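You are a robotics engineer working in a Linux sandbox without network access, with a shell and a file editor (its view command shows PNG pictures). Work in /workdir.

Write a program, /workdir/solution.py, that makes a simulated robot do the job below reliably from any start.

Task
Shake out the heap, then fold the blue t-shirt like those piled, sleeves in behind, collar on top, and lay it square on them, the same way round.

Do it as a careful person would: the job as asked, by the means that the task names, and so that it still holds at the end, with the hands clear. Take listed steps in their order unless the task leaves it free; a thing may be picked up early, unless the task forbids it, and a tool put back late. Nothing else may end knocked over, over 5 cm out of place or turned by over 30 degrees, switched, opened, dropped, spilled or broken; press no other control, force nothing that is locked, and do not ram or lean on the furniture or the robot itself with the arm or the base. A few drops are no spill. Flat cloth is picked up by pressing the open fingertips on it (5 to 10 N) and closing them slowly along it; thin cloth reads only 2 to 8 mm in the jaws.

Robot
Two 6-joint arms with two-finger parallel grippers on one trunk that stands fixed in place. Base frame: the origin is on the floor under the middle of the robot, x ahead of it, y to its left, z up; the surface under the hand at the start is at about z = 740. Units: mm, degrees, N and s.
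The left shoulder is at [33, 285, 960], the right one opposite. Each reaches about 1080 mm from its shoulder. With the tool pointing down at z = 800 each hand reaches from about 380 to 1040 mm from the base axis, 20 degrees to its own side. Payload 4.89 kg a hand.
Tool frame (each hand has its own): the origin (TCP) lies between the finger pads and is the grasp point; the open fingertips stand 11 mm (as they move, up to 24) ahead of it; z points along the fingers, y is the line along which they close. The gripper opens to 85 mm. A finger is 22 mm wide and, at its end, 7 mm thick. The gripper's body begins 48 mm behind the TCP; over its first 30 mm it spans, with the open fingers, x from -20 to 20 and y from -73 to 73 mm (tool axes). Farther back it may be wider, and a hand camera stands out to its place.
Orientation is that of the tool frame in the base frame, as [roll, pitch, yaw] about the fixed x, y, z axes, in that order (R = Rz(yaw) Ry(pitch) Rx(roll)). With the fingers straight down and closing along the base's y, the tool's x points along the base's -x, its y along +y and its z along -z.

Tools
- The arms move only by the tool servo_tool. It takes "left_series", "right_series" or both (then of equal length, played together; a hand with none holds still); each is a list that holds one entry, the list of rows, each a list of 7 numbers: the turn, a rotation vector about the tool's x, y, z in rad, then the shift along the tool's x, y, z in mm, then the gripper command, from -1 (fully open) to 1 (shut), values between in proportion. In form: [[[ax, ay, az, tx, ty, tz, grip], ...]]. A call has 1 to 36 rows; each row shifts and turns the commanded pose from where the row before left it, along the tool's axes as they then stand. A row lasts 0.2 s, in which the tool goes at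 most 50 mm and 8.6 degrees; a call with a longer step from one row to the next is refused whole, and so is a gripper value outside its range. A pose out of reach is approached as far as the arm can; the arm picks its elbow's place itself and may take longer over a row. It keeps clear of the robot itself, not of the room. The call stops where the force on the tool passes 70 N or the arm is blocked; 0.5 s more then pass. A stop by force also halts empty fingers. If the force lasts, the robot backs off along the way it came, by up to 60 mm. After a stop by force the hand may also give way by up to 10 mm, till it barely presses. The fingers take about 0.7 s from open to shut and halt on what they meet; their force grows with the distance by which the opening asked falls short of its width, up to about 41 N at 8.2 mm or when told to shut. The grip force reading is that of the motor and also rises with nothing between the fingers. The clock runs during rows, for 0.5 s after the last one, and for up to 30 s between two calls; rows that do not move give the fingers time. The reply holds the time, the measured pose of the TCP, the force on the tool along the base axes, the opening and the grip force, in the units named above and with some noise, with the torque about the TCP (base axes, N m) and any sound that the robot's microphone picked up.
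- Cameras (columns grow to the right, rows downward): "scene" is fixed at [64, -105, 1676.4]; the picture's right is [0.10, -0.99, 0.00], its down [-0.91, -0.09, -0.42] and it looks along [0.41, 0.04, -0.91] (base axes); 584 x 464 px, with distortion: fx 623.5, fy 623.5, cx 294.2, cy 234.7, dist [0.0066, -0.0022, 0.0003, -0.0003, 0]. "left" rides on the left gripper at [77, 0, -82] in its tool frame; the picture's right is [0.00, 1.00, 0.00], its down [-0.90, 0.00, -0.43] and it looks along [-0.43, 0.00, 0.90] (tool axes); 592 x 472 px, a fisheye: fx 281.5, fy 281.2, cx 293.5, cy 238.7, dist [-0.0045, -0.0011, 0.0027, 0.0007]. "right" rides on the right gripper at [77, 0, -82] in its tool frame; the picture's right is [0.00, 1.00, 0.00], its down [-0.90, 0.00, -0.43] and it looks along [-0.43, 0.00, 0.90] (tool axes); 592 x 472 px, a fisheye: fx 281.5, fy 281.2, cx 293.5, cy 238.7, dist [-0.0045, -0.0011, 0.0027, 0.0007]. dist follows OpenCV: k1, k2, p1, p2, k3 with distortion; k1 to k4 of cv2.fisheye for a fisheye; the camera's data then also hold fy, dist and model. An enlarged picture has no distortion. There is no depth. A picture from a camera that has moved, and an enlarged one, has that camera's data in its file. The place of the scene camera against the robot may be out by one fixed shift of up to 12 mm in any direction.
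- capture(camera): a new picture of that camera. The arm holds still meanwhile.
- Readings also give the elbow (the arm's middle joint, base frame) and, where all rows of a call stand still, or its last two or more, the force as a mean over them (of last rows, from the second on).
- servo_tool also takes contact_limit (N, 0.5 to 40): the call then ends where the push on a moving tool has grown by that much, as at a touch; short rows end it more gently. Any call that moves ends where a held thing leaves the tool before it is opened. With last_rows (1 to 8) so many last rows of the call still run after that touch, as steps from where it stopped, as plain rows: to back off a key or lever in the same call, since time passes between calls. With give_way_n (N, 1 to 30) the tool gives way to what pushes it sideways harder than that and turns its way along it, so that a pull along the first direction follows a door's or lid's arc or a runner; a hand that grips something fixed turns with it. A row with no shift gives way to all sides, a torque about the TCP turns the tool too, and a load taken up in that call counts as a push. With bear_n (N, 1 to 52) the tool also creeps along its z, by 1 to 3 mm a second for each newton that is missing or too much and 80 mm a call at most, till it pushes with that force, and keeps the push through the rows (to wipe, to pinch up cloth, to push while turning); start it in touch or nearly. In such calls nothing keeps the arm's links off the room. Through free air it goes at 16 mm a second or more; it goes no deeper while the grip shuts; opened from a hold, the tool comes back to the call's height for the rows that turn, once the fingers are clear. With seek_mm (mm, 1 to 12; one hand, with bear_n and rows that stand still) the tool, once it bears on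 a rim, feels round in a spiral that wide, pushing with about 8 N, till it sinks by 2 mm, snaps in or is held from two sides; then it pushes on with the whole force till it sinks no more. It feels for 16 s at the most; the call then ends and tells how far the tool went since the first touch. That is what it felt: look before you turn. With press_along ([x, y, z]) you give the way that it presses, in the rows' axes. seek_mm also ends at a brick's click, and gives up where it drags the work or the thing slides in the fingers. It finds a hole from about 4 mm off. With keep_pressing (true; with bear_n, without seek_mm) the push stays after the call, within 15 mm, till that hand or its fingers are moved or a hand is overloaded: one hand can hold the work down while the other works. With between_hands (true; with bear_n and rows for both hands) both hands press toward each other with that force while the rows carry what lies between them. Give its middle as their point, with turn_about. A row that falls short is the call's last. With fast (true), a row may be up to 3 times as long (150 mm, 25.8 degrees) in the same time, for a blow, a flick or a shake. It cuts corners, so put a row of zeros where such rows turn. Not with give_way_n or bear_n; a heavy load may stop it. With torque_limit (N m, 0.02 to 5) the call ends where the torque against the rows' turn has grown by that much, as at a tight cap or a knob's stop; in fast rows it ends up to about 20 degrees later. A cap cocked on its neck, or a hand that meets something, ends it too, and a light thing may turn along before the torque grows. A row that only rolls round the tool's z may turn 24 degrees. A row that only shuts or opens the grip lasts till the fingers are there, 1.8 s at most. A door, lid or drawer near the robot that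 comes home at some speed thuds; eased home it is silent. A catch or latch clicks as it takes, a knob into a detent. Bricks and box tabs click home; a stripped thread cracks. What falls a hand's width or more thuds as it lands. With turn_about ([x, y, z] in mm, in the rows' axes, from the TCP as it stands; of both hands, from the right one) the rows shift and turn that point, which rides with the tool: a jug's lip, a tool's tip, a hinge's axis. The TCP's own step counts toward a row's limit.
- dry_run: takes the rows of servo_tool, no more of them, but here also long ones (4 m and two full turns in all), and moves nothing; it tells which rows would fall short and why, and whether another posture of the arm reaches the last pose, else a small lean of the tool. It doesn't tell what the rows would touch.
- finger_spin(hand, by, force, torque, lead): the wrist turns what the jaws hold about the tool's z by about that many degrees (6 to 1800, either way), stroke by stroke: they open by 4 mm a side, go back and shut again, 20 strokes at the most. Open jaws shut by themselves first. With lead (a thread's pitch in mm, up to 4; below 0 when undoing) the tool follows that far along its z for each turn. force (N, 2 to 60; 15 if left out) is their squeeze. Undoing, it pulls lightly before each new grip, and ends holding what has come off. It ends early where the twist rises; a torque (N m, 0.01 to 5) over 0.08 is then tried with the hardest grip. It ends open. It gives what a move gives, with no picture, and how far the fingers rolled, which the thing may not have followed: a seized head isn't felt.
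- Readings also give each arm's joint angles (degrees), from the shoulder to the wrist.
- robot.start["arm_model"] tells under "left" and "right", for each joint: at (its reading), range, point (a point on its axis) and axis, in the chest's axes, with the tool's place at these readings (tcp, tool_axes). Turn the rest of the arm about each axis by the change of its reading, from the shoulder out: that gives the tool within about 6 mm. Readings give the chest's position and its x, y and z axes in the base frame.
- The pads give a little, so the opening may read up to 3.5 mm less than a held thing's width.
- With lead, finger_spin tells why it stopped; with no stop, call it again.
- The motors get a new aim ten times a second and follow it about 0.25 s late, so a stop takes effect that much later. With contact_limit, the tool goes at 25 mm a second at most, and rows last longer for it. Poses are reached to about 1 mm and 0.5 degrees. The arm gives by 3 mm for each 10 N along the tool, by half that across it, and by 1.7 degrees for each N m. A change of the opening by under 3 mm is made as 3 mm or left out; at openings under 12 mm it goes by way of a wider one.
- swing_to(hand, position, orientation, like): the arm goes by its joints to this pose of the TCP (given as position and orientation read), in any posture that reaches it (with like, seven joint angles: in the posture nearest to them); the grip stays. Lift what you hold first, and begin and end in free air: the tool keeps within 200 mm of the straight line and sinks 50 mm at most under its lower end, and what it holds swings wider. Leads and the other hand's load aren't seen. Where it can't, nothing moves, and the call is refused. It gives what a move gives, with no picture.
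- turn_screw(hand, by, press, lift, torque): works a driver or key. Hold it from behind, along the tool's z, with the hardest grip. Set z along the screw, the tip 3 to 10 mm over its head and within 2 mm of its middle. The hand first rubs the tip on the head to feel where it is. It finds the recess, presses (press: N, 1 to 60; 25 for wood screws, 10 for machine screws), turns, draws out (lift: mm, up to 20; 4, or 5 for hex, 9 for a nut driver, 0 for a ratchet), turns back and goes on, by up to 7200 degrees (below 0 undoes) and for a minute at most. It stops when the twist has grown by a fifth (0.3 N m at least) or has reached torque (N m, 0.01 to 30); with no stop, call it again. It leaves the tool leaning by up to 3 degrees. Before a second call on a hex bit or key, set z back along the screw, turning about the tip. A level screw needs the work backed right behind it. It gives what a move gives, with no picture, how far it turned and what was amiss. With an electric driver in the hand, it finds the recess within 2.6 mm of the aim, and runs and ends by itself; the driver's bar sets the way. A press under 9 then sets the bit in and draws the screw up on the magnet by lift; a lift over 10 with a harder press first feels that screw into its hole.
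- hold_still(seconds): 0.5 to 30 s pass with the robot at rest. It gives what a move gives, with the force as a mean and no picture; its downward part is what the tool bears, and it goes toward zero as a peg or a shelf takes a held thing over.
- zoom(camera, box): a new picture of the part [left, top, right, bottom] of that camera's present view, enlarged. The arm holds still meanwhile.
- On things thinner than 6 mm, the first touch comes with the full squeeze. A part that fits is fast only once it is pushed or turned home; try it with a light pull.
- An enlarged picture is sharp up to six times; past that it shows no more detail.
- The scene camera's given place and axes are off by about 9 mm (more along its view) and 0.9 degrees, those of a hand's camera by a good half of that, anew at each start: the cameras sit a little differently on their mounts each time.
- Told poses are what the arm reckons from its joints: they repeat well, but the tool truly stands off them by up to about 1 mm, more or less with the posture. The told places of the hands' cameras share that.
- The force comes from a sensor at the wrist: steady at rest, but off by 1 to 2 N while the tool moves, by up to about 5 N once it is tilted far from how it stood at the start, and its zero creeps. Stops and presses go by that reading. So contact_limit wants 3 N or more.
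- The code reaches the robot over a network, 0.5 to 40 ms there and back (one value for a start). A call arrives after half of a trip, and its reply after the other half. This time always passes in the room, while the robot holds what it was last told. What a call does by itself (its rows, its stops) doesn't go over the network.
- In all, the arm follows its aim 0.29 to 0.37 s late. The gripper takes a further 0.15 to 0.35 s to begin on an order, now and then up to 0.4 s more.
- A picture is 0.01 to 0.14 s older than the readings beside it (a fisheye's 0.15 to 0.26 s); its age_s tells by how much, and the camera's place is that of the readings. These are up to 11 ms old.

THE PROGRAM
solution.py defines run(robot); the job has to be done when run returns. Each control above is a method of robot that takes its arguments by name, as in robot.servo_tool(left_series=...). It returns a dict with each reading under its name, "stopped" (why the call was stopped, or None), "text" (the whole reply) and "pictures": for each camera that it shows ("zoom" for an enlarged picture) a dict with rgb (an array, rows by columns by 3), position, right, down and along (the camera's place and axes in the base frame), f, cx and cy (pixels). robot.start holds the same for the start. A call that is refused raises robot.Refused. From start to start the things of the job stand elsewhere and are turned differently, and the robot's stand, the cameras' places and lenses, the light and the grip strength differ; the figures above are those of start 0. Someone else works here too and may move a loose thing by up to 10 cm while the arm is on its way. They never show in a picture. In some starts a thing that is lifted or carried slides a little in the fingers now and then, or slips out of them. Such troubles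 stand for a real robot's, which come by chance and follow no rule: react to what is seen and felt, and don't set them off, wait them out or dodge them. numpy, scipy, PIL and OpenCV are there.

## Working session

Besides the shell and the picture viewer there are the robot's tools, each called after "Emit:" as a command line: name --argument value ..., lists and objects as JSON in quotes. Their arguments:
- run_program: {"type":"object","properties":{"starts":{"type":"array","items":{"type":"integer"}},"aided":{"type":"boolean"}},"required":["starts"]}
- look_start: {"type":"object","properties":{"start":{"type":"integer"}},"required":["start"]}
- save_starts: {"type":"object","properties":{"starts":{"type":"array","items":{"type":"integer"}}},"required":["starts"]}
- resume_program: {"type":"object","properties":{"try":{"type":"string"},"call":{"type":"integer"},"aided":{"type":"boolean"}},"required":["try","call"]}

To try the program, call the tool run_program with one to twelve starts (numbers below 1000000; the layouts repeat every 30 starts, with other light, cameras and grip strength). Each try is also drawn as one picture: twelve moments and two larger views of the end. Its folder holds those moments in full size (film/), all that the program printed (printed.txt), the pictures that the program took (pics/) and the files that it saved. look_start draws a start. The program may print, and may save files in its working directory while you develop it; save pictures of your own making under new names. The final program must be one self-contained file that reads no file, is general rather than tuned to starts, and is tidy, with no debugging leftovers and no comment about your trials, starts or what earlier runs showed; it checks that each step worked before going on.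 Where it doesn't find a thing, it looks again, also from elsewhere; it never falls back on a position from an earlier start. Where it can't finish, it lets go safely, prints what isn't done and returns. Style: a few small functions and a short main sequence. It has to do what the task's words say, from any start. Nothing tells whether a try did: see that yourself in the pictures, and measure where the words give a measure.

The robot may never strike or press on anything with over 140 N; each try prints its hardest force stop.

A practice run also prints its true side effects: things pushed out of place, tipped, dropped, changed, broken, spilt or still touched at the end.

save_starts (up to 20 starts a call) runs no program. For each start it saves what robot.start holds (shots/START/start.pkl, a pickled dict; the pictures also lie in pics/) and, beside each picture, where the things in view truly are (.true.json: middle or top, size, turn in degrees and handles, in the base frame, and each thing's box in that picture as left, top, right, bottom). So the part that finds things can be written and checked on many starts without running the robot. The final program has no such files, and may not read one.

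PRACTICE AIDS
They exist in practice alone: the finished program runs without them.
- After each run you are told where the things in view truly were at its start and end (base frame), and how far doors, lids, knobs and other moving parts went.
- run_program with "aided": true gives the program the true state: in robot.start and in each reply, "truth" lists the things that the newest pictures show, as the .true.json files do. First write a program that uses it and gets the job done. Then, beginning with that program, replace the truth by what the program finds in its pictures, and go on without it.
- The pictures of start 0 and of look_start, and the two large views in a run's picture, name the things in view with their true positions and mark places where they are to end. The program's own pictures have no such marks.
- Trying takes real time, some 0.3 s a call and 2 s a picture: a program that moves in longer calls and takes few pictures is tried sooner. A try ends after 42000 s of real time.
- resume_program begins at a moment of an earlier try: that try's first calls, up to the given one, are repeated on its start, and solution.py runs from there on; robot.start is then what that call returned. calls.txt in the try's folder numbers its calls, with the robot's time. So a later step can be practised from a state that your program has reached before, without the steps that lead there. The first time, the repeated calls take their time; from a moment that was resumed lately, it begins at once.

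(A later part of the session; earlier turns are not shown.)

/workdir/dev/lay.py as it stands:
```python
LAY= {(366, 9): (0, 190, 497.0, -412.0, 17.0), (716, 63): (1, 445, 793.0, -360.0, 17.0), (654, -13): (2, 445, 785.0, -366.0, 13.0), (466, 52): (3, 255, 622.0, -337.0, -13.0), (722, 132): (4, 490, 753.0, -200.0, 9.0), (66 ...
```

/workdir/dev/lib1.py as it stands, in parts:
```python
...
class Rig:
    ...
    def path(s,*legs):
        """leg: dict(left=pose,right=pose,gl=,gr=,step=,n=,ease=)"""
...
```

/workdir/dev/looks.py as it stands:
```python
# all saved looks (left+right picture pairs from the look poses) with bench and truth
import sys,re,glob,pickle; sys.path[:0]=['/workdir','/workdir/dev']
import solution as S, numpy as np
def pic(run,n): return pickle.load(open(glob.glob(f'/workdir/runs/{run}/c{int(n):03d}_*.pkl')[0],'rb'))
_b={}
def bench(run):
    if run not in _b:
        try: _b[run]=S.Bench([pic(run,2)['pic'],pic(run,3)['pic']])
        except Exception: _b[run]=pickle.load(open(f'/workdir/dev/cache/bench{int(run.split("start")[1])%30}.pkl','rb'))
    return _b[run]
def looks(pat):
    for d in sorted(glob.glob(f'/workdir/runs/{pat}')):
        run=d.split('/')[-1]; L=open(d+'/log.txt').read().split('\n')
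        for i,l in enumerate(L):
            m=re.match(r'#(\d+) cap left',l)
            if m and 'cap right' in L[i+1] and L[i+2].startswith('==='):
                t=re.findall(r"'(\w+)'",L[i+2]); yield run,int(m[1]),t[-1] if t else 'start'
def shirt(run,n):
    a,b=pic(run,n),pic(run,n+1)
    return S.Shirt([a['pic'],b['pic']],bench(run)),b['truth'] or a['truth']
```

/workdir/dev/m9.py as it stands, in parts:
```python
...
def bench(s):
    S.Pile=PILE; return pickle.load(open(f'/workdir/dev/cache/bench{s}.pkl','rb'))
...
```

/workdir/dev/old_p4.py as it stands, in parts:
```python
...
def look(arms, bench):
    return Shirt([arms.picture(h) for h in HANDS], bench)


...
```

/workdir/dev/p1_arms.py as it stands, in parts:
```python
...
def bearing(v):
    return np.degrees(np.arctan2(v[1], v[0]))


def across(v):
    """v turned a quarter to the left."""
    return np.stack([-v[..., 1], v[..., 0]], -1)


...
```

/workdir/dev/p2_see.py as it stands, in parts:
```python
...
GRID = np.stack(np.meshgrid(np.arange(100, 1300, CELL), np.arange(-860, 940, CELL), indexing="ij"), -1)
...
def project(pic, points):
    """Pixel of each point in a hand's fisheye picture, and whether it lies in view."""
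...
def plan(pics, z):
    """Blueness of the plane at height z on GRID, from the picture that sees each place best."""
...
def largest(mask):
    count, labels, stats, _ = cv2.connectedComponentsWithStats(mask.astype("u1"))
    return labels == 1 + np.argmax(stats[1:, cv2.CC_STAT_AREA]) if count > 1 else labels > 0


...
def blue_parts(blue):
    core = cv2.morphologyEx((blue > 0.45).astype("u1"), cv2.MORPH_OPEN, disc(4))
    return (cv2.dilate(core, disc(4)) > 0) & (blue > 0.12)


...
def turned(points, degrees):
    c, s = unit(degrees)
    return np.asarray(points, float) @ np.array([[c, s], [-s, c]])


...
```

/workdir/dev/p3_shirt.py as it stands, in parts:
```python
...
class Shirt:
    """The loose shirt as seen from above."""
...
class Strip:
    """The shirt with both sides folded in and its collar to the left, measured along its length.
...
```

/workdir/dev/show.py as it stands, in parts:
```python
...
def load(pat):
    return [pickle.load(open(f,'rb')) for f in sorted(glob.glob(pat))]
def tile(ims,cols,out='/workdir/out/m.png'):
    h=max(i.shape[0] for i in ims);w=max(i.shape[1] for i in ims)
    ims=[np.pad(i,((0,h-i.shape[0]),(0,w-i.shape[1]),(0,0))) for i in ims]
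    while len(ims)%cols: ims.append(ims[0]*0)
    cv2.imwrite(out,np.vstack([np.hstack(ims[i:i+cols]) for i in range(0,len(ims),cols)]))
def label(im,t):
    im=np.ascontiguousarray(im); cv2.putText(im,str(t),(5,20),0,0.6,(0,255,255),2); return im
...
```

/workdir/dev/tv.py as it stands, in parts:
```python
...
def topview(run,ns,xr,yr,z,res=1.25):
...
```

View /workdir/out/b.png

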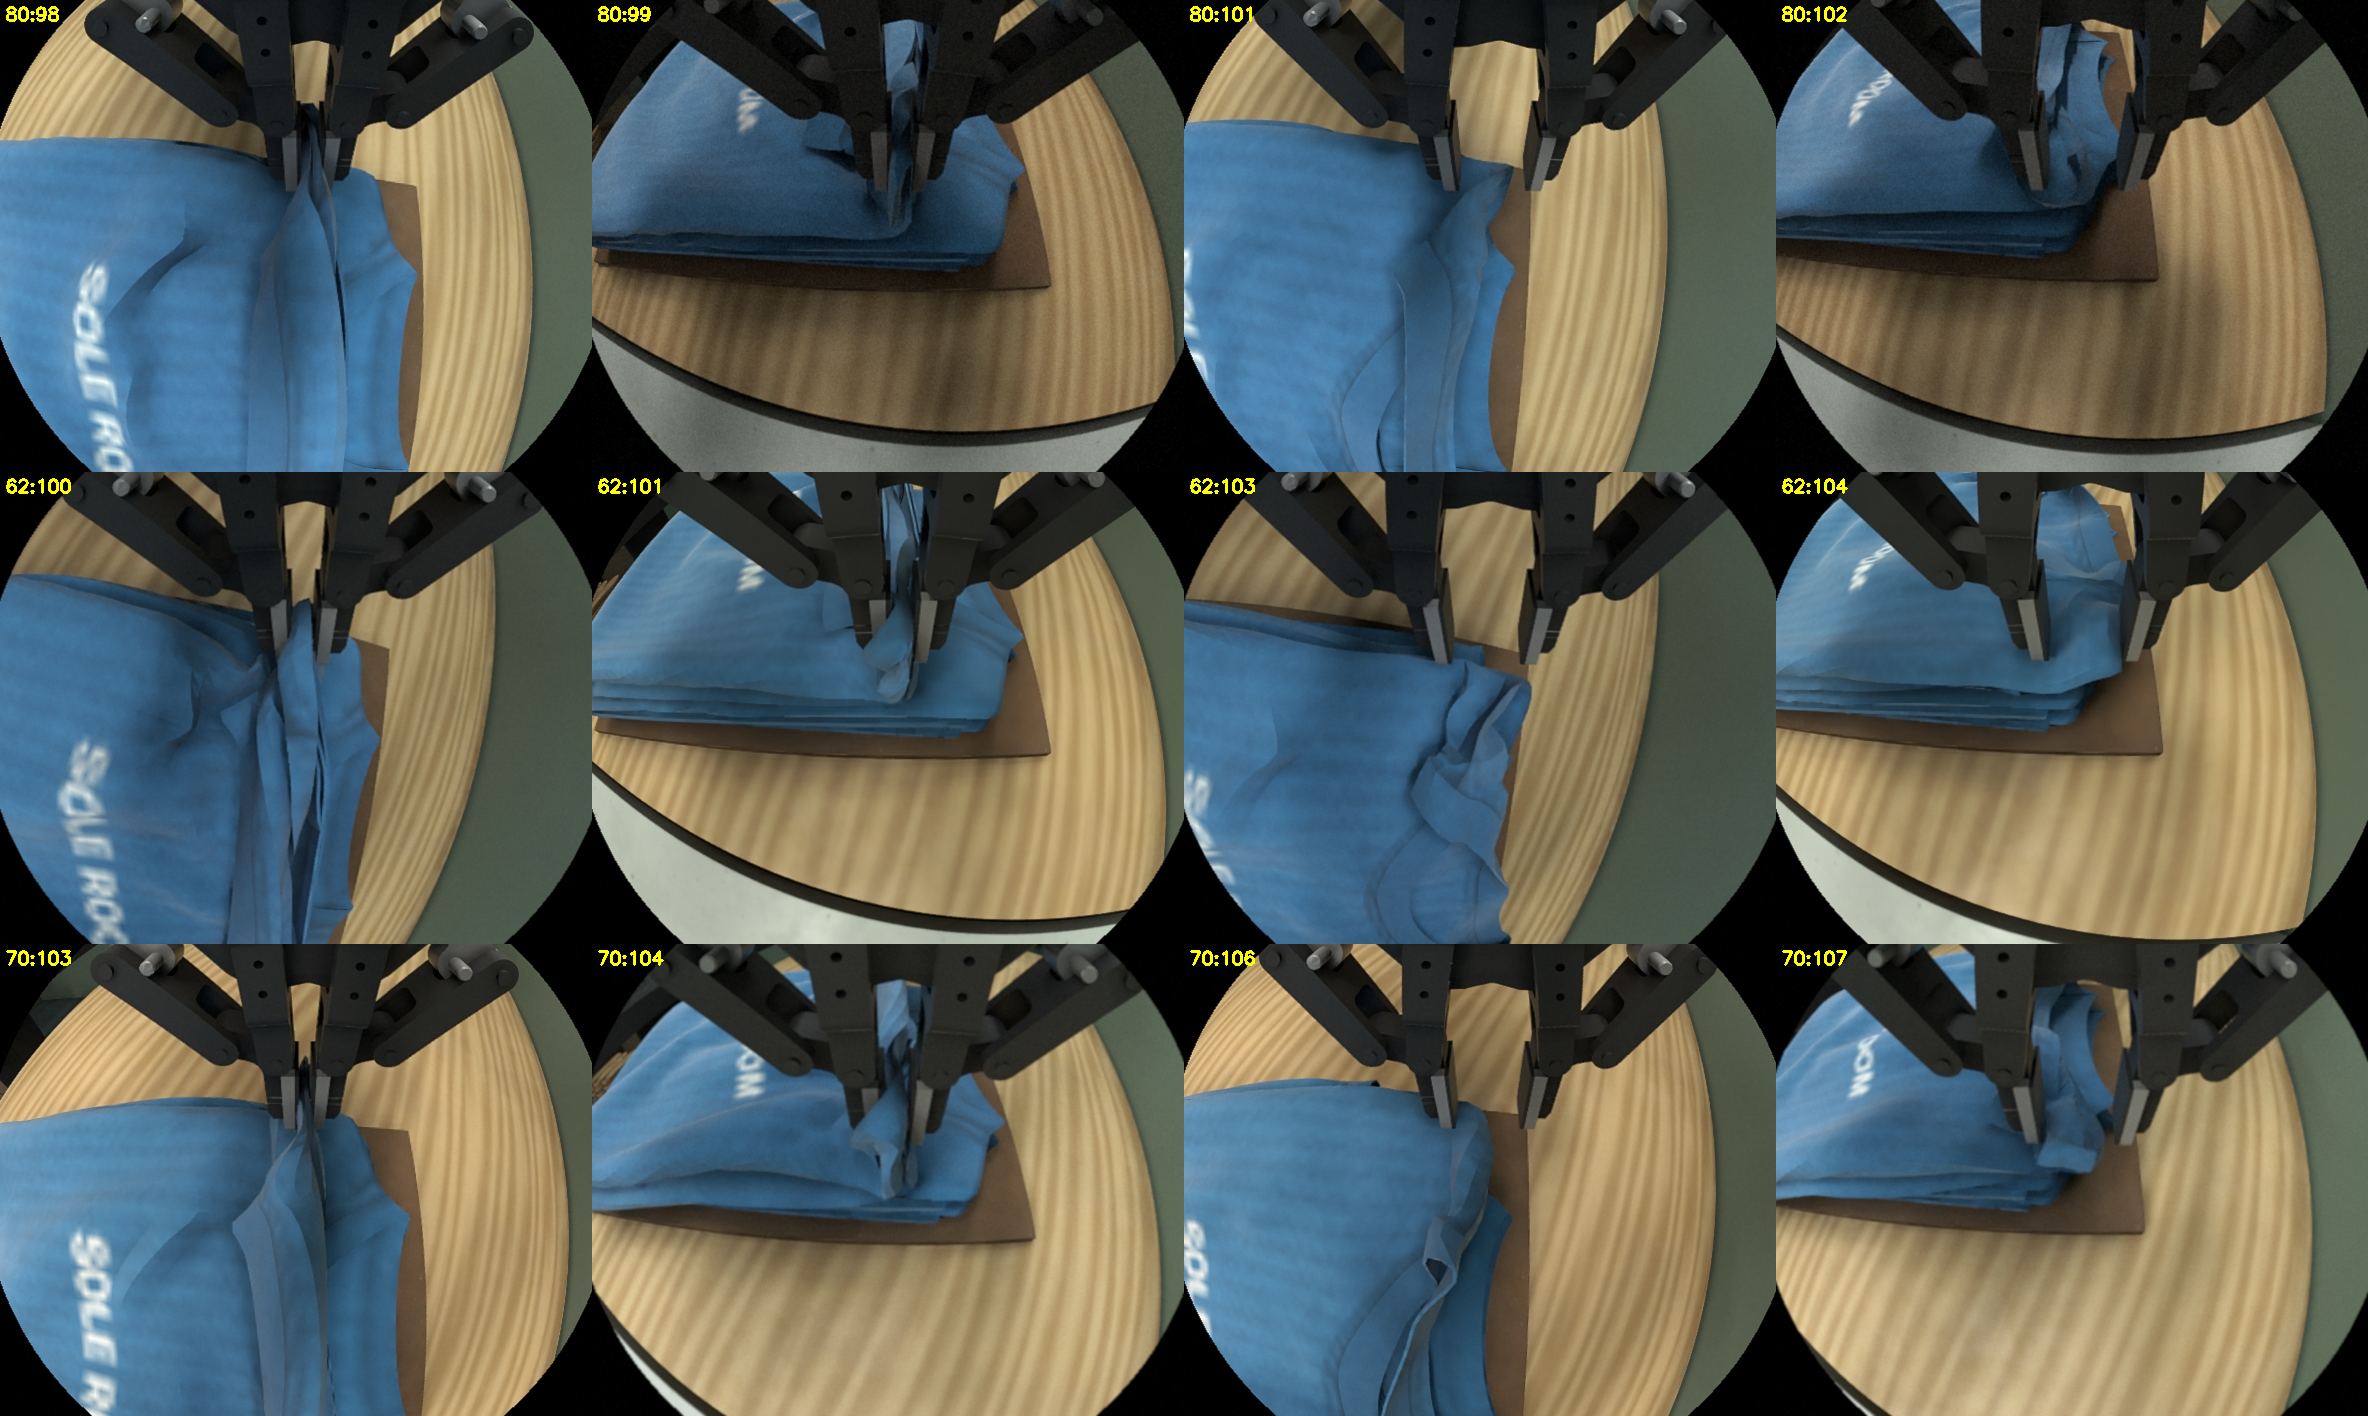

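```bash
cd /workdir; for r in 014_start5 016_start30 017_start33 019_start34; do echo "=== $r"; sed -n '/^def lay_on_pile/,/^def /p' runs/$r/solution.py | head -45; done; cat dev/r4.py dev/mkr.sh; cat dev/lay.py | head -50
```

```text
=== 014_start5
def lay_on_pile(arms, bench, strip):
    """Lift the strip by its middle, so that it folds in half, and lay it on the pile, collar on top."""
    pile = bench.pile
    length = max(pile.length + 14, (strip.length + 20) / 2)
    out, yaw = max(strip.width(length) - ARMPIT[0] + 19, 62), bearing(strip.up) + 90
    pinch(arms, {h: (strip.place(SIDE[h] * out, length), yaw) for h in HANDS}, TABLE + 4)
    hold, hang, up = Hold(arms), length - BITE / 2, unit(pile.angle)
    hold.yaw = {LEFT: 0, RIGHT: 0}
    end = pile.centre - up * (pile.length / 2 - BITE / 2)
    start, z = end + up * hang, pile.top + hang + 25
    hold.go(hold.to(z=hold.z + 40, step=40), hold.to(z=z - 40, step=70))
    hold.go(*hold.lift(start, z, pile.angle + 90)[1:], hold.to(), hold.to(), hold.to())
    snap(arms, "over pile", ("scene", LEFT, RIGHT))  #DBG
    hold.go(hold.to(end + up * (hang - 30), z - 25, step=30), hold.to(end + up * 25, pile.top + 60, step=45),
            hold.to(end, pile.top + 22, step=30))
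    slide = -up * 25
    ends = {h: arms.pose[h] + [*slide, 8, 0, 0, 0] for h in HANDS}
    arms.go({"grip": dict.fromkeys(HANDS, 30.0)}, dict(ends, step=30),
            {h: pose(h, p, p[2] + 80, p[3]) for h, p in ends.items()},
            {LEFT: pose(LEFT, (600, pile.left + 250), TABLE + 380, 0), RIGHT: pile_pose(pile), "grip": dict.fromkeys(HANDS, OPEN)})


def pile_pose(pile):
=== 016_start30
def lay_on_pile(arms, bench, strip):
    """Lift the strip by its middle, so that it folds in half, and lay it on the pile, collar on top."""
    arms.go({RIGHT: pile_pose(bench.pile)})
    pile = bench.pile = Pile([arms.picture(RIGHT)])
    length, mirrored = pile.length + 19, strip.up[1] > 0
    down = length + strip.length - max(strip.length, 672)
    outs = np.arange(strip.width(down) / 2 - PIN, 55, -5)
    out = next((o for o in outs if radius(RIGHT, strip.place(-o, down)) < 950), outs[-1])
    points = {LEFT: strip.place(outs[0], down), RIGHT: strip.place(-out, down)}
    note("pile", pile.centre, pile.angle, pile.length, pile.width, "pins", points)  #DBG
    pinch(arms, {h: (p, bearing(strip.up) + 90 - 180 * mirrored) for h, p in points.items()}, TABLE + 3)
    hold, hang, up = Hold(arms, dict.fromkeys(HANDS, -180 * mirrored)), length - BITE / 2, unit(pile.angle)
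    end = pile.centre - up * (pile.length / 2 - BITE / 2) + across(up) * (outs[0] - out) / 2
    start, z = end + up * hang, pile.top + hang + 25
    hold.go(hold.to(z=hold.z + 40, step=40, span=hold.span + 8), hold.to(z=z - 40, step=70),
            *hold.lift(start, z, pile.angle + 90)[1:], hold.to(), hold.to(), hold.to())
    snap(arms, "over pile", HANDS)  #DBG
    hold.go(hold.to(end + up * (hang - 30), z - 25, step=30), hold.to(end + up * 25, pile.top + 60, step=45),
            hold.to(end, pile.top + 22, step=30))
    let_go(arms, HANDS, -up * 25, look_poses(bench) | {RIGHT: pile_pose(pile)})


def put_down(arms, bench):
=== 017_start33
def lay_on_pile(arms, bench, packet):
    """Lift the folded shirt by its collar end, all layers together, and lay it on the pile, fold first."""
    arms.go({RIGHT: pile_pose(bench.pile)})
    pile = bench.pile = Pile([arms.picture(RIGHT)])
    variant = VARIANT(bench)  #DBG
    down, bite = (65, 62) if variant == 2 else (55, 70)
    side = packet.widths[0] / 2 - 20
    far = next((o for o in np.arange(side, side - 40, -5) if radius(RIGHT, packet.place(-o, down)) < 920), side - 40)
    points = {LEFT: packet.place(side, down), RIGHT: packet.place(-far, down)}
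    note("pile", pile.centre, pile.angle, pile.length, pile.width, "pins", points, "variant", variant)  #DBG
    pinch(arms, {h: (p, bearing(packet.up) - 90) for h, p in points.items()}, TABLE + 6, bite, -packet.up)
    hold, up = Hold(arms), unit(pile.angle)
    down, aside = (packet.collar - hold.centre) @ packet.up, (hold.centre - packet.collar) @ across(packet.up)
    turn = hold.angle - bearing(packet.up)
    fold, hang = pile.centre - up * pile.length / 2 + across(up) * aside, packet.length - down
    end, z = fold + up * hang, pile.top + hang + 40
    hold.go(hold.to(z=hold.z + 40, step=40, span=hold.span + 6),
            hold.to(hold.centre - packet.up * hang * 0.6, z - 60, step=70),
            *hold.lift(fold, z, pile.angle + turn)[1:], hold.to(), hold.to(), hold.to())
    snap(arms, "over pile", ("scene",))  #DBG
    hold.go(hold.to(z=z - 45, step=25), hold.to(end - up * 45, pile.top + 75, step=45),
            hold.to(end - up * 6, pile.top + 44, step=25), hold.to(end - up * (30 if variant == 2 else 14), pile.top + 16, step=20))
    snap(arms, "landed", ("scene", "left", "right"))  #DBG
    at = {h: arms.pose[h].copy() for h in HANDS}
    if variant == 2:
        at = press(arms, {h: p - [0, 0, 6, 0, 0, 0] for h, p in at.items()}, 5)
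    back = 30 if variant == 2 else 14
    legs = [arms.poses({h: (p[:2] + up * w * (0.5 + back / (bite + 8)), p[2] - tips_back(w) * (variant == 2), p[3])
                        for h, p in at.items()}) | {"grip": dict.fromkeys(HANDS, w)} for w in np.linspace(20, bite + 8, 7)]
    arms.go(*legs, {}, arms.poses({h: (legs[-1][h][:2] - up * 10, pile.top + 130, at[h][3]) for h in HANDS}),
            look_poses(bench) | {RIGHT: pile_pose(pile)})


def put_down(arms, bench):
=== 019_start34
def lay_on_pile(arms, bench, packet):
    """Lift the face-down packet by its collar end, all layers together, and lay it face up on the pile."""
    arms.go({RIGHT: pile_pose(bench.pile)})
    pile = bench.pile = Pile([arms.picture(RIGHT)])
    hem = 2 * packet.length + ROLL - HEM[1] - 7
    inner, side = np.clip(hem + 38, 72, 94), packet.widths[0] / 2 - 22
    bite = inner - 18
    points = {h: packet.place(-SIDE[h] * side, inner - bite / 2) for h in HANDS}
    note("pile", pile.centre, pile.angle, pile.length, pile.width, "pins", points, "hem", hem, "bite", bite)  #DBG
    pinch(arms, {h: (p, bearing(packet.up) - 90) for h, p in points.items()}, TABLE + 6, bite, -packet.up, 5.6)
    hold, up = Hold(arms), unit(pile.angle)
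    down, leftward = turned(packet.collar - hold.centre, -bearing(packet.up))
    angle = pile.angle + 90 - np.degrees(np.arcsin(unit(hold.angle) @ packet.up))
    fold, hang = pile.centre - up * (pile.length / 2 - 3) + across(up) * leftward, packet.length - down
    end, z = fold + up * hang, pile.top + hang + 40
    hold.go(hold.to(z=hold.z + 40, step=40, span=hold.span + 6),
            hold.to(hold.centre - packet.up * hang * 0.6, z - 60, step=70),
            *hold.lift(fold, z, angle)[1:], hold.to(), hold.to(), hold.to())
    snap(arms, "over pile", ("scene",))  #DBG
    hold.go(hold.to(z=z - 45, step=25), hold.to(end - up * 45, pile.top + 70, step=45),
            hold.to(end, pile.top + 20, step=20))
    snap(arms, "landed", ("scene", "left", "right"))  #DBG
    sweep = min(bite + 5, (1040 - radius(LEFT, arms.pose[LEFT][:2])) / 0.7)
    note("sweep", sweep, VARIANT(bench))  #DBG
    let_go(arms, HANDS, max(sweep, 30) * up, look_poses(bench) | {RIGHT: pile_pose(pile)}, rise=VARIANT(bench))


def put_down(arms, bench):


def run(robot):
    arms, bench, packet = resumed(robot, 383)
    try:
        lay_on_pile(arms, bench, packet)
    except Trouble as why:
        note("TROUBLE", why); snap(arms, "trouble", ("scene", "left", "right")); return
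    views(arms, bench)
cd /workdir/dev; cat p1_arms.py p2_see.py p3_shirt.py p4_do.py p5_main.py debug.py r0.py $1 > ../solution.py
LAY= {(366, 9): (0, 190, 497.0, -412.0, 17.0), (716, 63): (1, 445, 793.0, -360.0, 17.0), (654, -13): (2, 445, 785.0, -366.0, 13.0), (466, 52): (3, 255, 622.0, -337.0, -13.0), (722, 132): (4, 490, 753.0, -200.0, 9.0), (662, 38): (5, 390, 685.0, -319.0, 11.0), (679, 63): (6, 440, 713.0, -365.0, 9.0), (436, 23): (7, 190, 502.0, -410.0, -12.0), (456, 23): (8, 300, 636.0, -359.0, 14.0), (538, 156): (9, 350, 652.0, -205.0, 2.0), (604, 39): (10, 390, 724.0, -276.0, 19.0), (418, 34): (11, 190, 548.0, -408.0, 19.0), (628, 112): (12, 380, 719.0, -312.0, -6.0), (545, 34): (13, 280, 631.0, -276.0, -1.0), (676, 209): (14, 445, 817.0, -107.0, -1.0), (395, -168): (15, 195, 532.0, -537.0, 5.0), (714, 80): (16, 445, 742.0, -363.0, 11.0), (403, -110): (17, 195, 559.0, -408.0, 2.0), (462, -51): (18, 200, 521.0, -439.0, -3.0), (534, -61): (19, 305, 656.0, -354.0, -9.0), (524, -74): (20, 295, 633.0, -411.0, 7.0), (488, 72): (21, 250, 500.0, -349.0, -6.0), (480, -94): (22, 250, 601.0, -406.0, 19.0), (536, -70): (23, 290, 658.0, -343.0, -9.0), (402, -159): (24, 200, 459.0, -433.0, 11.0), (556, 79): (25, 350, 680.0, -337.0, 13.0), (356, -78): (26, 200, 430.0, -522.0, -3.0), (441, -71): (27, 245, 540.0, -422.0, -5.0), (457, -47): (28, 170, 549.0, -411.0, -16.0), (478, 27): (29, 300, 562.0, -308.0, 5.0)}
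```

View /workdir/runs/014_start5/film.png

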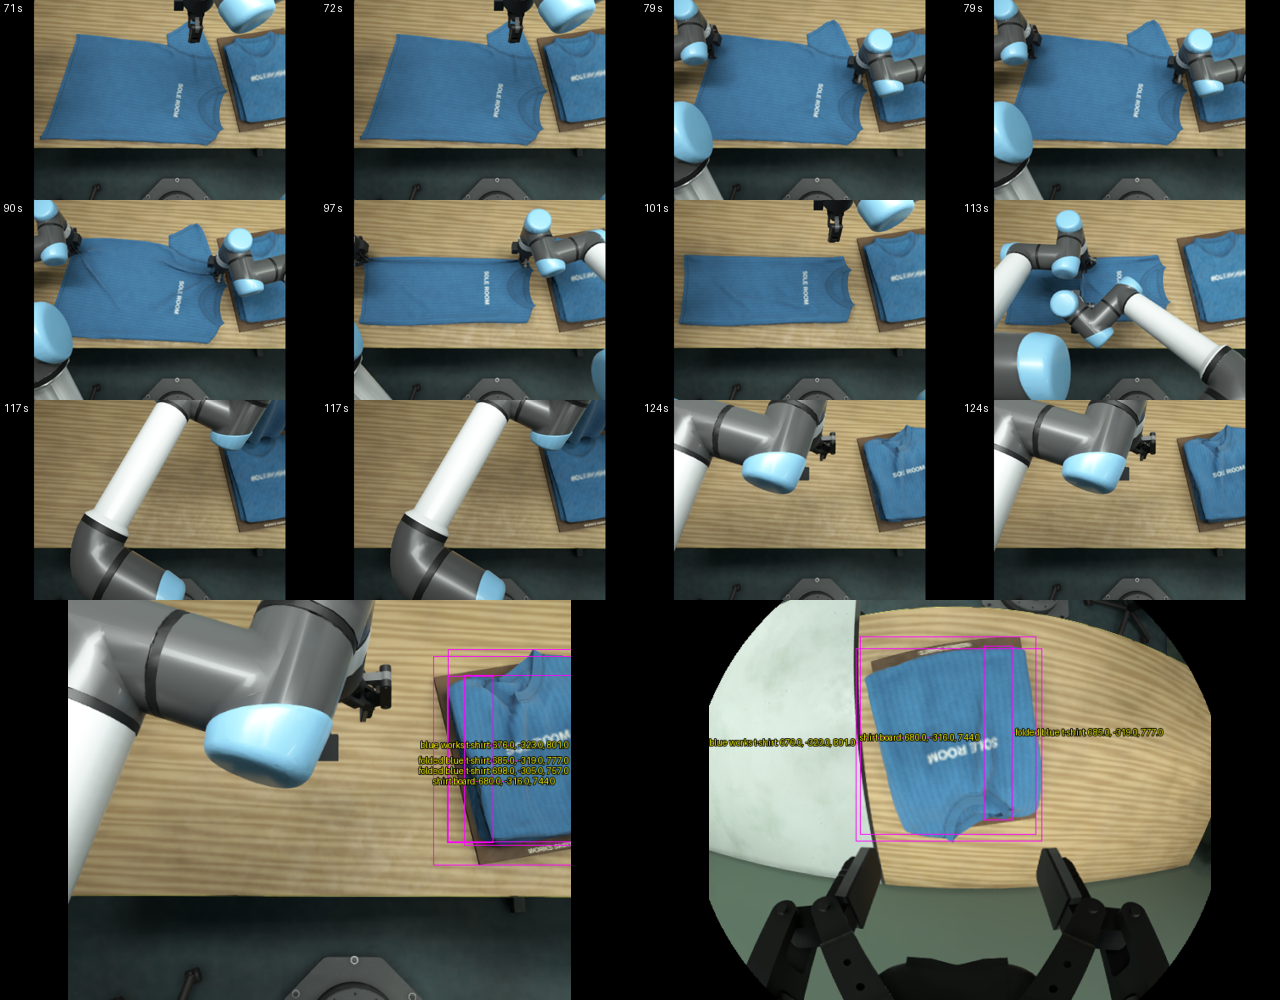

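```bash
cd /workdir; python - <<'EOF'
import sys; sys.path[:0]=['/workdir','/workdir/dev']
import looks as L, glob, json
print(L.pic('031_start70',111)['truth'])
f=sorted(glob.glob('/workdir/shots/10/**/*.true.json',recursive=True)); print(f); print(open(f[0]).read()[:2500])
EOF
for s in 114 118 62 70 80; do echo == $s; grep -E -B2 "^strip" runs/031_start$s/log.txt | grep -E "^strip|cap right" | cut -c1-200; done; ls runs/031_start70 | head -30; ls runs/031_start70/pics | tail -8
```

```text
{'name': 'blue works t-shirt', 'centre': [717.0, -289.0, 798.0], 'corners': [[516.0, -220.0, 792.0], [631.0, -478.0, 813.0], [934.0, -347.0, 792.0], [836.0, -107.0, 797.0]], 'top_z': 824.0, 'own_corners': [[801.0, -208.0, 793.0], [852.0, -282.0, 798.0], [739.0, -210.0, 806.0], [775.0, -302.0, 801.0]], 'lies_open': 0.29, 'neck': [891.0, -249.0, 789.0]}
['/workdir/shots/10/pics/000_left.true.json', '/workdir/shots/10/pics/000_right.true.json', '/workdir/shots/10/pics/000_scene.true.json']
{"time_s": 0.0, "things": [{"name": "blue works t-shirt", "centre": [604.0, 39.0, 786.0], "corners": [[490.0, -5.0, 808.0], [650.0, -92.0, 755.0], [715.0, 94.0, 745.0], [609.0, 165.0, 749.0]], "top_z": 881.0, "own_corners": [[677.0, -39.0, 742.0], [655.0, -10.0, 741.0], [709.0, 37.0, 770.0], [702.0, 24.0, 744.0]], "lies_open": 0.12, "neck": [559.0, 82.0, 819.0], "box": [42, 177, 187, 319]}, {"name": "folded blue t-shirt", "centre": [724.0, -276.0, 777.0], "size": [286.0, 372.0, 20.0], "yaw": -71.0, "tilt": 0, "foot_top_z": [768.0, 787.0], "box": [-23, 206, 95, 364]}, {"name": "folded blue t-shirt", "centre": [734.0, -269.0, 757.0], "size": [286.0, 372.0, 20.0], "yaw": -74.0, "tilt": 0, "foot_top_z": [744.0, 770.0], "box": [15, 206, 100, 347]}, {"name": "shirt board", "centre": [718.0, -274.0, 744.0],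 "size": [300.0, 405.0, 8.0], "yaw": -72.0, "tilt": 0, "foot_top_z": [740.0, 748.0], "box": [-20, 172, 122, 370]}]}
== 114
#68 cap right [[511, -227, 758], [428, -208, 749], [524, 326, 753], [387, 295, 761]] [472.0, 441.0, 742.0] 0.53
strip [459.1 476.5] 90.37 len 705.13 w [275.4 274.6] bulge 3.32 skew 9.35 letters 0
#80 cap right [[515, 272, 746], [398, 265, 768], [534, 201, 748], [396, 182, 750]] [482.0, 315.0, 742.0] 0.28
strip [467.9 344.8] 90.75 len 362.91 w [282.4 284.9] bulge 12.78 skew 3.08 letters 0
== 118
#87 cap right [[504, -153, 759], [424, -156, 754], [529, 376, 745], [408, 364, 771]] [454.0, 495.0, 742.0] 0.52
strip [456.8 507.8] 90.2 len 678.61 w [268.4 269.6] bulge 2.82 skew 2.14 letters 0
#99 cap right [[520, 261, 751], [418, 248, 750], [539, 214, 745], [413, 203, 755]] [460.0, 327.0, 742.0] 0.29
strip [460.5 335.3] 93.75 len 367.3 w [272.5 278.4] bulge 6.43 skew 4.62 letters 0
== 62
#78 cap right [[637, -115, 754], [565, -104, 758], [664, 419, 750], [523, 404, 753]] [597.0, 537.0, 742.0] 0.51
strip [592.2 554.1] 90.08 len 682.43 w [270.1 267.3] bulge 3.91 skew 1.73 letters 0
#90 cap right [[645, 266, 754], [535, 233, 749], [670, 210, 748], [528, 192, 752]] [600.0, 326.0, 742.0] 0.28
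strip [599.1 340. ] 91.75 len 374.81 w [274.3 278.2] bulge 3.6 skew 1.48 letters 0
== 70
#81 cap right [[577, -15, 746], [500, -39, 755], [620, 496, 749], [502, 489, 754]] [541.0, 622.0, 742.0] 0.53
strip [556.4 637.1] 89.41 len 679.7 w [273.  287.1] bulge 10.35 skew 0.72 letters 0
#93 cap right [[582, 232, 750], [487, 245, 751], [614, 189, 746], [497, 183, 751]] [532.0, 313.0, 742.0] 0.3
strip [544.8 324.3] 91.5 len 368.03 w [274.6 292.2] bulge 3.36 skew 0.8 letters 0
== 80
#76 cap right [[479, -146, 752], [427, -145, 749], [523, 380, 752], [388, 387, 757]] [463.0, 505.0, 742.0] 0.51
strip [472.2 516.4] 87.2 len 676.2 w [276.7 275.1] bulge 9.97 skew 3.13 letters 0
#88 cap right [[504, 264, 750], [430, 242, 753], [524, 217, 748], [390, 226, 750]] [465.0, 340.0, 742.0] 0.3
strip [462.3 344. ] 90.0 len 373.26 w [275.3 277.1] bulge 4.13 skew 0.55 letters 0
c002_left.pkl
c003_right.pkl
c006_left.pkl
c008_left.pkl
c011_right.pkl
c013_right.pkl
c014_right.pkl
c016_left.pkl
c017_right.pkl
c022_left.pkl
c023_right.pkl
c030_left.pkl
c031_right.pkl
c044_left.pkl
c045_right.pkl
c054_left.pkl
c055_right.pkl
c064_left.pkl
c065_right.pkl
c073_left.pkl
c074_right.pkl
c080_left.pkl
c081_right.pkl
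c086_left.pkl
c087_right.pkl
c090_left.pkl
c091_right.pkl
c093_right.pkl
c094_left.pkl
c099_left.pkl
138_right.json
138_right.png
140_right.json
140_right.png
142_left.json
142_left.png
143_right.json
143_right.png
```

```bash
cd /workdir; cat > dev/t15.py <<'EOF'
# truth of the end state in the pile's frame
import sys,glob,pickle,re,os; sys.path[:0]=['/workdir','/workdir/dev']
import numpy as np, solution as S
from lay import LAY
Lr={v[0]:v for v in LAY.values()}
for d in sorted(sum([glob.glob('/workdir/runs/'+p) for p in sys.argv[1:]],[])):
    if not os.path.exists(d+'/log.txt'): continue
    log=open(d+'/log.txt').read()
    if 'snap landed' not in log: continue
    fs=[f for f in sorted(glob.glob(d+'/c*_right.pkl'))]
    t=[x for x in (pickle.load(open(f,'rb'))['truth'] for f in fs[-4:]) if x][-1]
    _,_,px,py,a=Lr[int(d.split('start')[1])%30]
    o=lambda p:np.round(S.turned(np.array(p)[...,:2]-[px,py],-a)).astype(int).tolist()
    pins=re.findall(r'hem ([\d.]+) inner ([\d.]+)',log); ln=re.findall(r'len ([\d.]+)',log)
    print(d[14:],'L',ln[-1:] ,pins[-1:], 'c',o(t['centre']),'corners',o(t['corners']),'neck',o(t['neck']),t['neck'][2],'top',t['top_z'],'open',t['lies_open'])
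EOF
python dev/t15.py '02[1-8]*' '03*'
cat > dev/t16.py <<'EOF'
# calibration views
import sys,glob,pickle,re,os; sys.path[:0]=['/workdir','/workdir/dev']
import numpy as np, solution as S, looks as L, cv2
from show import tile
from tv import topview
ims=[]
for run in sys.argv[1:]:
    for n in (6,8,11,13):
        p=L.pic(run,n)['pic']; xy=np.array(p['position'][:2])
        b=S.plan([p],770); m=S.largest(S.blue_parts(b)&(np.linalg.norm(S.GRID-xy,axis=2)<250))
        print(run,n,np.round(p['position']),np.round(p['along'],2),S.GRID[m].mean(0),m.sum()*4)
        x,y=map(int,xy); im=topview(run,[n],(x-280,x+280),(y-280,y+280),770,1.2); ims.append(im)
tile(ims,4)
EOF
python dev/t16.py 031_start114 030_start84
```

```text
021_start31 L ['348.86'] [] c [-92, 115] corners [[-335, 248], [131, -135], [165, 106], [-167, 377]] neck [-227, 326] 742.0 top 846.0 open 0.41
021_start33 L ['361.46'] [] c [-61, -46] corners [[-140, -197], [140, -134], [121, 131], [-185, 78]] neck [-19, -156] 764.0 top 844.0 open 0.29
021_start34 L ['354.41'] [] c [95, 531] corners [[-98, 450], [30, 314], [305, 759], [288, 790]] neck [-23, 379] 745.0 top 811.0 open 0.27
021_start42 L ['350.27'] [] c [-23, 603] corners [[-181, 417], [-99, 366], [174, 886], [113, 940]] neck [-117, 404] 774.0 top 807.0 open 0.28
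021_start49 L ['351.57'] [] c [-109, 111] corners [[-318, 219], [130, -115], [180, 121], [-192, 325]] neck [-234, 285] 742.0 top 832.0 open 0.34
021_start56 L ['350.75'] [] c [121, 564] corners [[-82, 330], [24, 261], [342, 878], [294, 913]] neck [41, 389] 742.0 top 790.0 open 0.3
022_start42 L ['344.8'] [] c [-19, -5] corners [[-183, -133], [135, -155], [143, 146], [-186, 133]] neck [154, 2] 789.0 top 824.0 open 0.32
023_start42 L ['350.72'] [] c [-12, 1] corners [[-147, -134], [150, -124], [158, 129], [-131, 131]] neck [148, 6] 797.0 top 836.0 open 0.25
024_start42 L ['350.5'] [] c [17, 8] corners [[-140, -119], [177, -127], [195, 117], [-119, 149]] neck [183, 3] 802.0 top 828.0 open 0.26
026_start42 L ['357.84'] [] c [-15, 2] corners [[-167, -133], [152, -129], [157, 122], [-163, 138]] neck [156, 5] 794.0 top 826.0 open 0.27
027_start42 L ['375.94'] [] c [-9, 6] corners [[-166, -127], [158, -117], [171, 115], [-151, 135]] neck [126, -4] 808.0 top 828.0 open 0.25
028_start42 L ['376.71'] [] c [-22, -9] corners [[-193, 102], [-159, -164], [168, -106], [142, 128]] neck [143, -3] 789.0 top 823.0 open 0.27
030_start61 L ['369.1'] [('67.19', '83.19')] c [-16, -5] corners [[-161, 134], [-155, -139], [147, -124], [155, 131]] neck [156, -3] 789.0 top 836.0 open 0.27
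030_start69 L ['370.24'] [('69.48', '85.48')] c [-19, -3] corners [[-178, 135], [-161, -151], [157, -126], [145, 136]] neck [159, 4] 789.0 top 826.0 open 0.28
030_start74 L ['369.04'] [('67.09', '83.09')] c [-28, -6] corners [[-179, 130], [-173, -142], [135, -131], [129, 149]] neck [137, -30] 795.0 top 835.0 open 0.27
030_start86 L ['364.24'] [('57.48', '73.48')] c [-13, 2] corners [[-165, -129], [148, -124], [160, 133], [-143, 150]] neck [157, -14] 793.0 top 833.0 open 0.27
031_start114 L ['362.91'] [('54.83', '70.83')] c [-16, 3] corners [[-181, 117], [-146, -158], [176, -112], [148, 137]] neck [155, 23] 789.0 top 833.0 open 0.28
031_start118 L ['367.3'] [('63.6', '79.6')] c [-39, 25] corners [[-190, -77], [176, -114], [160, 129], [-256, 177]] neck [162, -6] 789.0 top 846.0 open 0.32
031_start62 L ['374.81'] [('78.63', '94.63')] c [-8, 4] corners [[-146, 145], [-168, -124], [161, -131], [138, 135]] neck [160, 1] 801.0 top 831.0 open 0.26
031_start70 L ['368.03'] [('65.06', '81.06')] c [-11, -10] corners [[-178, 121], [-154, -161], [175, -136], [161, 123]] neck [167, -29] 789.0 top 824.0 open 0.29
031_start80 L ['373.26'] [('75.52', '91.52')] c [-12, 1] corners [[-164, 137], [-168, -137], [149, -131], [158, 123]] neck [112, -7] 808.0 top 846.0 open 0.26
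031_start114 6 [ 397. -152. 1204.] [ 0.   0.4 -0.9] [ 408.4 -204.7] 55996
031_start114 8 [ 400. -151. 1207.] [-0.  -0.4 -0.9] [ 408.5 -231.6] 72900
031_start114 11 [ 455. -423. 1204.] [-0.  -0.4 -0.9] [ 450.1 -431.1] 98264
031_start114 13 [ 457. -421. 1206.] [-0.   0.4 -0.9] [ 452.8 -405.3] 105628
030_start84 6 [ 394. -161. 1204.] [-0.   0.4 -0.9] [ 413.4 -212.5] 58832
030_start84 8 [ 394. -159. 1206.] [-0.  -0.4 -0.9] [ 406.8 -240.2] 72024
030_start84 11 [ 456. -430. 1205.] [ 0.  -0.4 -0.9] [ 452.8 -428.1] 97456
030_start84 13 [ 456. -429. 1206.] [ 0.   0.4 -0.9] [ 449.3 -411.3] 105904
```

View /workdir/out/m.png

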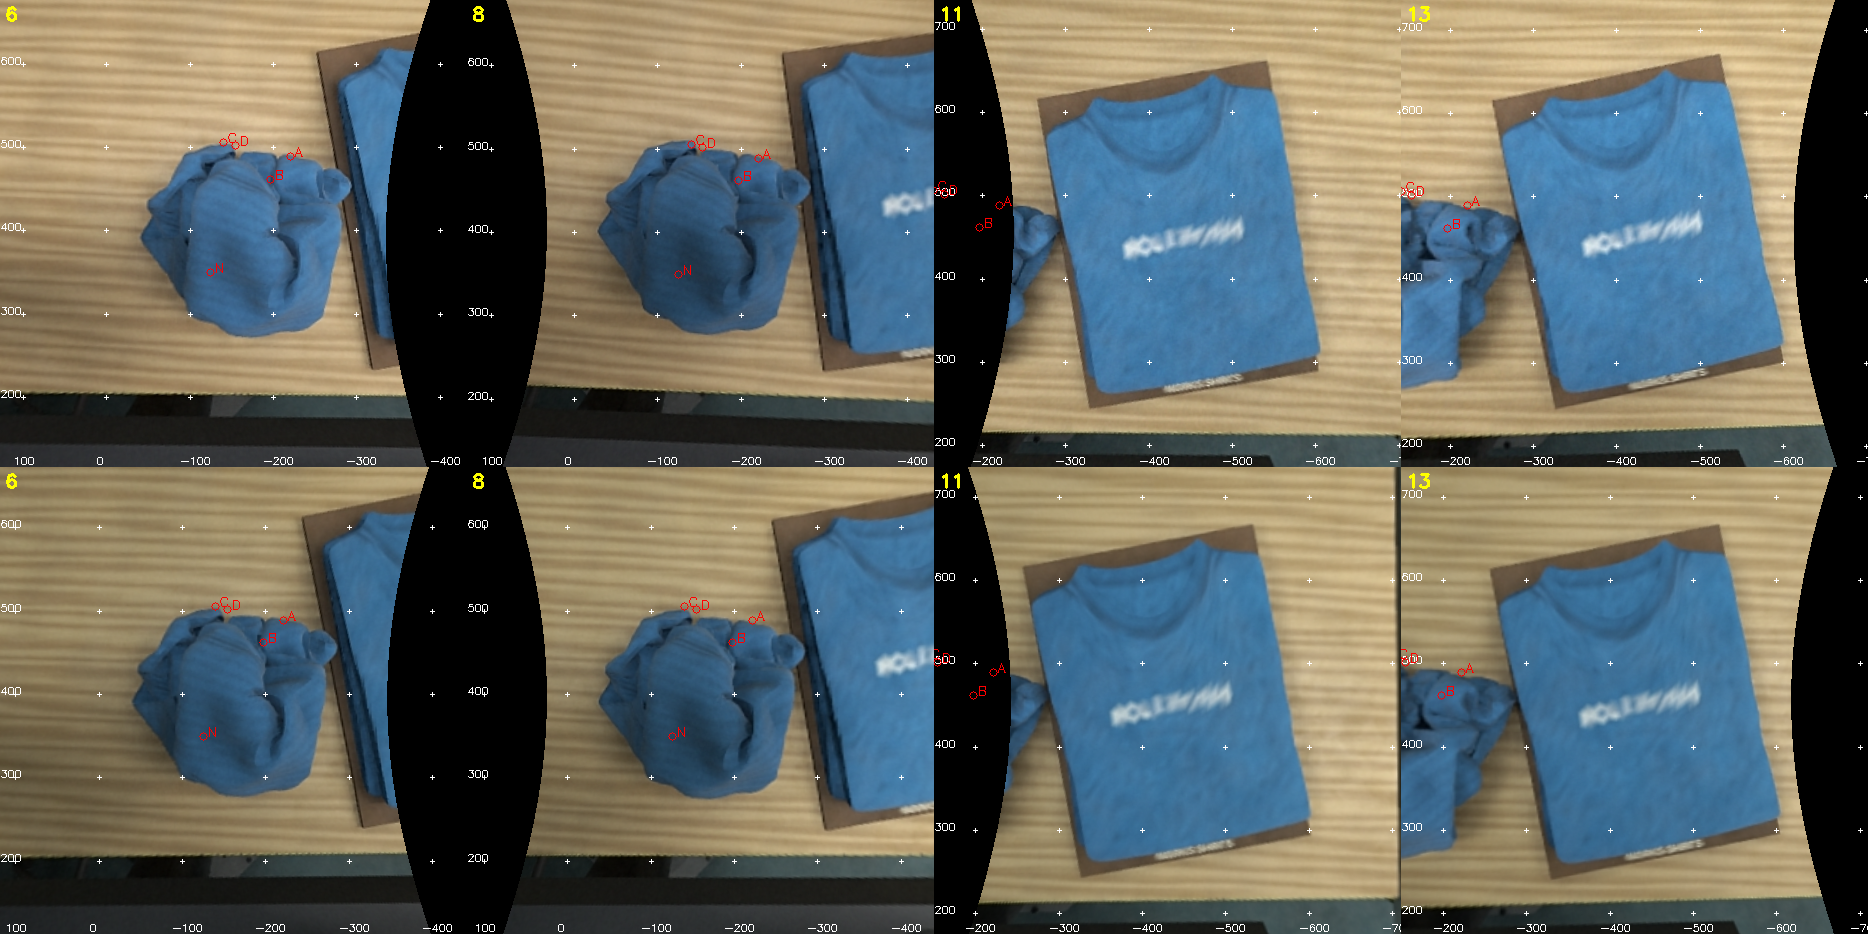

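```bash
cd /workdir; cat > dev/t17.py <<'EOF'
# truth of the packet on the table against the end state
import sys,glob,pickle,re,os; sys.path[:0]=['/workdir','/workdir/dev']
import numpy as np, solution as S, looks as L
def own(t):
    c=np.array(t['corners'])[:,:2]; n=np.array(t['neck'][:2]); k=np.argsort(np.linalg.norm(c-n,axis=1))
    top,bot=c[k[:2]],c[k[2:]]; up=top.mean(0)-bot.mean(0); a=S.bearing(up)
    f=lambda p:np.round(S.turned(np.array(p)[...,:2]-n,-a)).astype(int).tolist()
    return f'top {f(top)} fold {f(bot)} c {f(t["centre"])} own {f(t["own_corners"])} z {t["top_z"]} open {t["lies_open"]}'
for d in sorted(sum([glob.glob('/workdir/runs/'+p) for p in sys.argv[1:]],[])):
    log=open(d+'/log.txt').read(); run=d.split('/')[-1]
    if 'snap landed' not in log: continue
    n=re.findall(r'#(\d+) cap right.*\n=== look.*\'half\'\]',log)[-1]
    e=re.search(r'snap end\n(?:.*\n){2}#(\d+) cap right',log)[1]
    print(run,re.findall(r'len ([\d.]+)',log)[-1]); print('   ',own(L.pic(run,n)['truth'])); print('   ',own(L.pic(run,e)['truth']))
EOF
python dev/t17.py '03*'
```

```text
030_start61 369.1
    top [[-8, -133], [-17, 136]] fold [[-344, -128], [-349, 131]] c [-189, 6] own [[-63, -14], [-93, 48], [-118, -67], [-114, 71]] z 783.0 open 0.28
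    top [[-11, -122], [2, 134]] fold [[-314, -130], [-314, 143]] c [-172, 1] own [[-33, 24], [-85, -34], [-162, 52], [-113, -47]] z 836.0 open 0.27
030_start69 370.24
    top [[-12, 135], [-11, -136]] fold [[-342, 135], [-348, -136]] c [-189, 2] own [[-56, -68], [-86, 111], [-121, -65], [-123, 71]] z 788.0 open 0.29
    top [[-8, -130], [-9, 132]] fold [[-327, -142], [-332, 145]] c [-179, 0] own [[-40, 68], [-77, -113], [-137, 57], [-134, -53]] z 826.0 open 0.28
030_start74 369.04
    top [[-18, -128], [-9, 129]] fold [[-334, 133], [-336, -132]] c [-183, -2] own [[-42, -84], [-28, 35], [-133, -70], [-131, 75]] z 776.0 open 0.28
    top [[-6, -101], [2, 179]] fold [[-314, -97], [-307, 175]] c [-163, 31] own [[-1, 107], [-22, -25], [-145, 90], [-134, -30]] z 835.0 open 0.27
030_start86 364.24
    top [[-4, 123], [-8, -128]] fold [[-336, -137], [-340, 132]] c [-183, -7] own [[-46, -78], [-75, 50], [-113, -83], [-134, 58]] z 788.0 open 0.28
    top [[-7, -111], [0, 146]] fold [[-303, 157], [-320, -122]] c [-170, 13] own [[-14, 89], [-80, -44], [-172, 57], [-135, -28]] z 833.0 open 0.27
031_start114 362.91
    top [[-5, -121], [-9, 146]] fold [[-339, -125], [-338, 150]] c [-183, 10] own [[-43, -33], [-51, 84], [-114, -53], [-134, 85]] z 786.0 open 0.28
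    top [[4, 115], [7, -136]] fold [[-325, 128], [-318, -149]] c [-172, -2] own [[-45, 42], [-19, -77], [-110, 40], [-205, 5]] z 833.0 open 0.28
031_start118 367.3
    top [[-8, 131], [-8, -133]] fold [[-341, -138], [-347, 137]] c [-191, -1] own [[-69, -57], [-77, 45], [-116, -74], [-122, 52]] z 784.0 open 0.29
    top [[26, -106], [-17, 134]] fold [[-342, -109], [-435, 137]] c [-203, 9] own [[-75, 74], [-403, 151], [-174, -23], [-147, 64]] z 846.0 open 0.32
031_start62 374.81
    top [[-9, 130], [-8, -133]] fold [[-334, -135], [-344, 133]] c [-189, 0] own [[-60, -44], [-92, 66], [-117, -69], [-133, 73]] z 781.0 open 0.28
    top [[4, -132], [-26, 134]] fold [[-310, 135], [-325, -134]] c [-169, -1] own [[-28, 44], [-69, -71], [-114, 64], [-126, -63]] z 831.0 open 0.26
031_start70 368.03
    top [[-5, 131], [-14, -146]] fold [[-342, 135], [-346, -149]] c [-190, -6] own [[-83, -47], [-66, 47], [-127, -78], [-129, 39]] z 779.0 open 0.3
    top [[4, -107], [1, 152]] fold [[-326, -118], [-339, 164]] c [-177, 26] own [[-69, 71], [-48, -17], [-127, 92], [-127, -7]] z 824.0 open 0.29
031_start80 373.26
    top [[-13, -134], [-10, 139]] fold [[-352, 138], [-358, -134]] c [-195, 1] own [[-75, -40], [-99, 33], [-122, -61], [-115, 73]] z 777.0 open 0.3
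    top [[39, -124], [44, 130]] fold [[-278, -134], [-278, 140]] c [-124, 6] own [[4, 46], [-18, -22], [-75, 65], [-65, -51]] z 846.0 open 0.26
```

```bash
cd /workdir; cat dev/tv.py; cat > dev/t18.py <<'EOF'
# packets on the table from the close look, in their own frame, with the planned inner finger
import sys,glob,pickle,re,os; sys.path[:0]=['/workdir','/workdir/dev']
import numpy as np, solution as S, looks as L, cv2
from show import tile,label
ims=[]
for d in sorted(sum([glob.glob('/workdir/runs/'+p) for p in sys.argv[1:]],[])):
    log=open(d+'/log.txt').read(); run=d.split('/')[-1]
    m=re.search(r'#(\d+) cap left\nstrip.*\nneat True\npins.*hem ([\d.]+) inner ([\d.]+)',log)
    if not m: continue
    p=L.pic(run,m[1])['pic']; st=S.Strip(S.Shirt([p],L.bench(run),750),True)
    D,O=np.meshgrid(np.arange(-20,160,.4),np.arange(170,-170,-.4),indexing='ij')
    P=np.dstack([st.collar-D[...,None]*st.up+O[...,None]*S.across(st.up),0*D+752])
    u,v,_=S.project(p,P); im=cv2.remap(p['rgb'][:,:,::-1].copy(),u.astype('f4'),v.astype('f4'),cv2.INTER_CUBIC)
    im=np.clip((im.astype('f4')-np.median(im,(0,1)))*2.2+128,0,255).astype('u1')
    for val,c in((float(m[2]),(0,255,255)),(float(m[3]),(0,0,255))):
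        y=int((val+20)/.4); cv2.line(im,(0,y),(60,y),c,1); cv2.line(im,(790,y),(850,y),c,1)
    ims.append(label(im,run[9:]+f' L{st.length:.0f}'))
tile(ims,3)
EOF
python dev/t18.py '03*'
```

```text
# top view from hand pictures with a 50 mm grid:  tv.py run cols x0,x1,y0,y1,z n1+n2 ...
import sys; sys.path.insert(0,'/workdir/dev')
from show import *
def topview(run,ns,xr,yr,z,res=1.25):
    acc=0;W=0
    for n in ns:
        d=pickle.load(open(glob.glob(f'/workdir/runs/{run}/c{int(n):03d}_*.pkl')[0],'rb'))
        im,ok=ortho(d['pic'],z,xr,yr,res)
        X=xr[1]-np.arange(im.shape[0])*res; Y=yr[1]-np.arange(im.shape[1])*res; p=d['pic']['position']
        w=ok*(((X[:,None]-p[0])**2+(Y[None]-p[1])**2+(p[2]-z)**2)/500**2)**-12*np.where(im.max(2)<45,1e-6,1)+1e-30
        acc=acc+im[:,:,::-1]*w[...,None];W=W+w
        if d.get('truth'): T=d
    im=np.ascontiguousarray((acc/W[...,None]).astype('u1'))
    fn=lambda p:((yr[1]-p[1])/res,(xr[1]-p[0])/res)
    for x in range(-(-xr[0]//100)*100,xr[1],100):
        cv2.putText(im,str(x),(0,int((xr[1]-x)/res)),0,.35,(255,255,255),1)
        for y in range(-(-yr[0]//100)*100,yr[1],100):
            u,v=fn((x,y)); cv2.drawMarker(im,(int(u),int(v)),(255,255,255),0,5); cv2.putText(im,str(y),(int(u)-10,im.shape[0]-3),0,.35,(255,255,255),1)
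    return label(marks(im,T,fn) if 'T' in dir() else im,ns[-1])
if __name__=='__main__':
    b=list(map(int,sys.argv[3].split(',')))
    tile([topview(sys.argv[1],a.split('+'),b[:2],b[2:4],b[4]) for a in sys.argv[4:]],int(sys.argv[2]))
```

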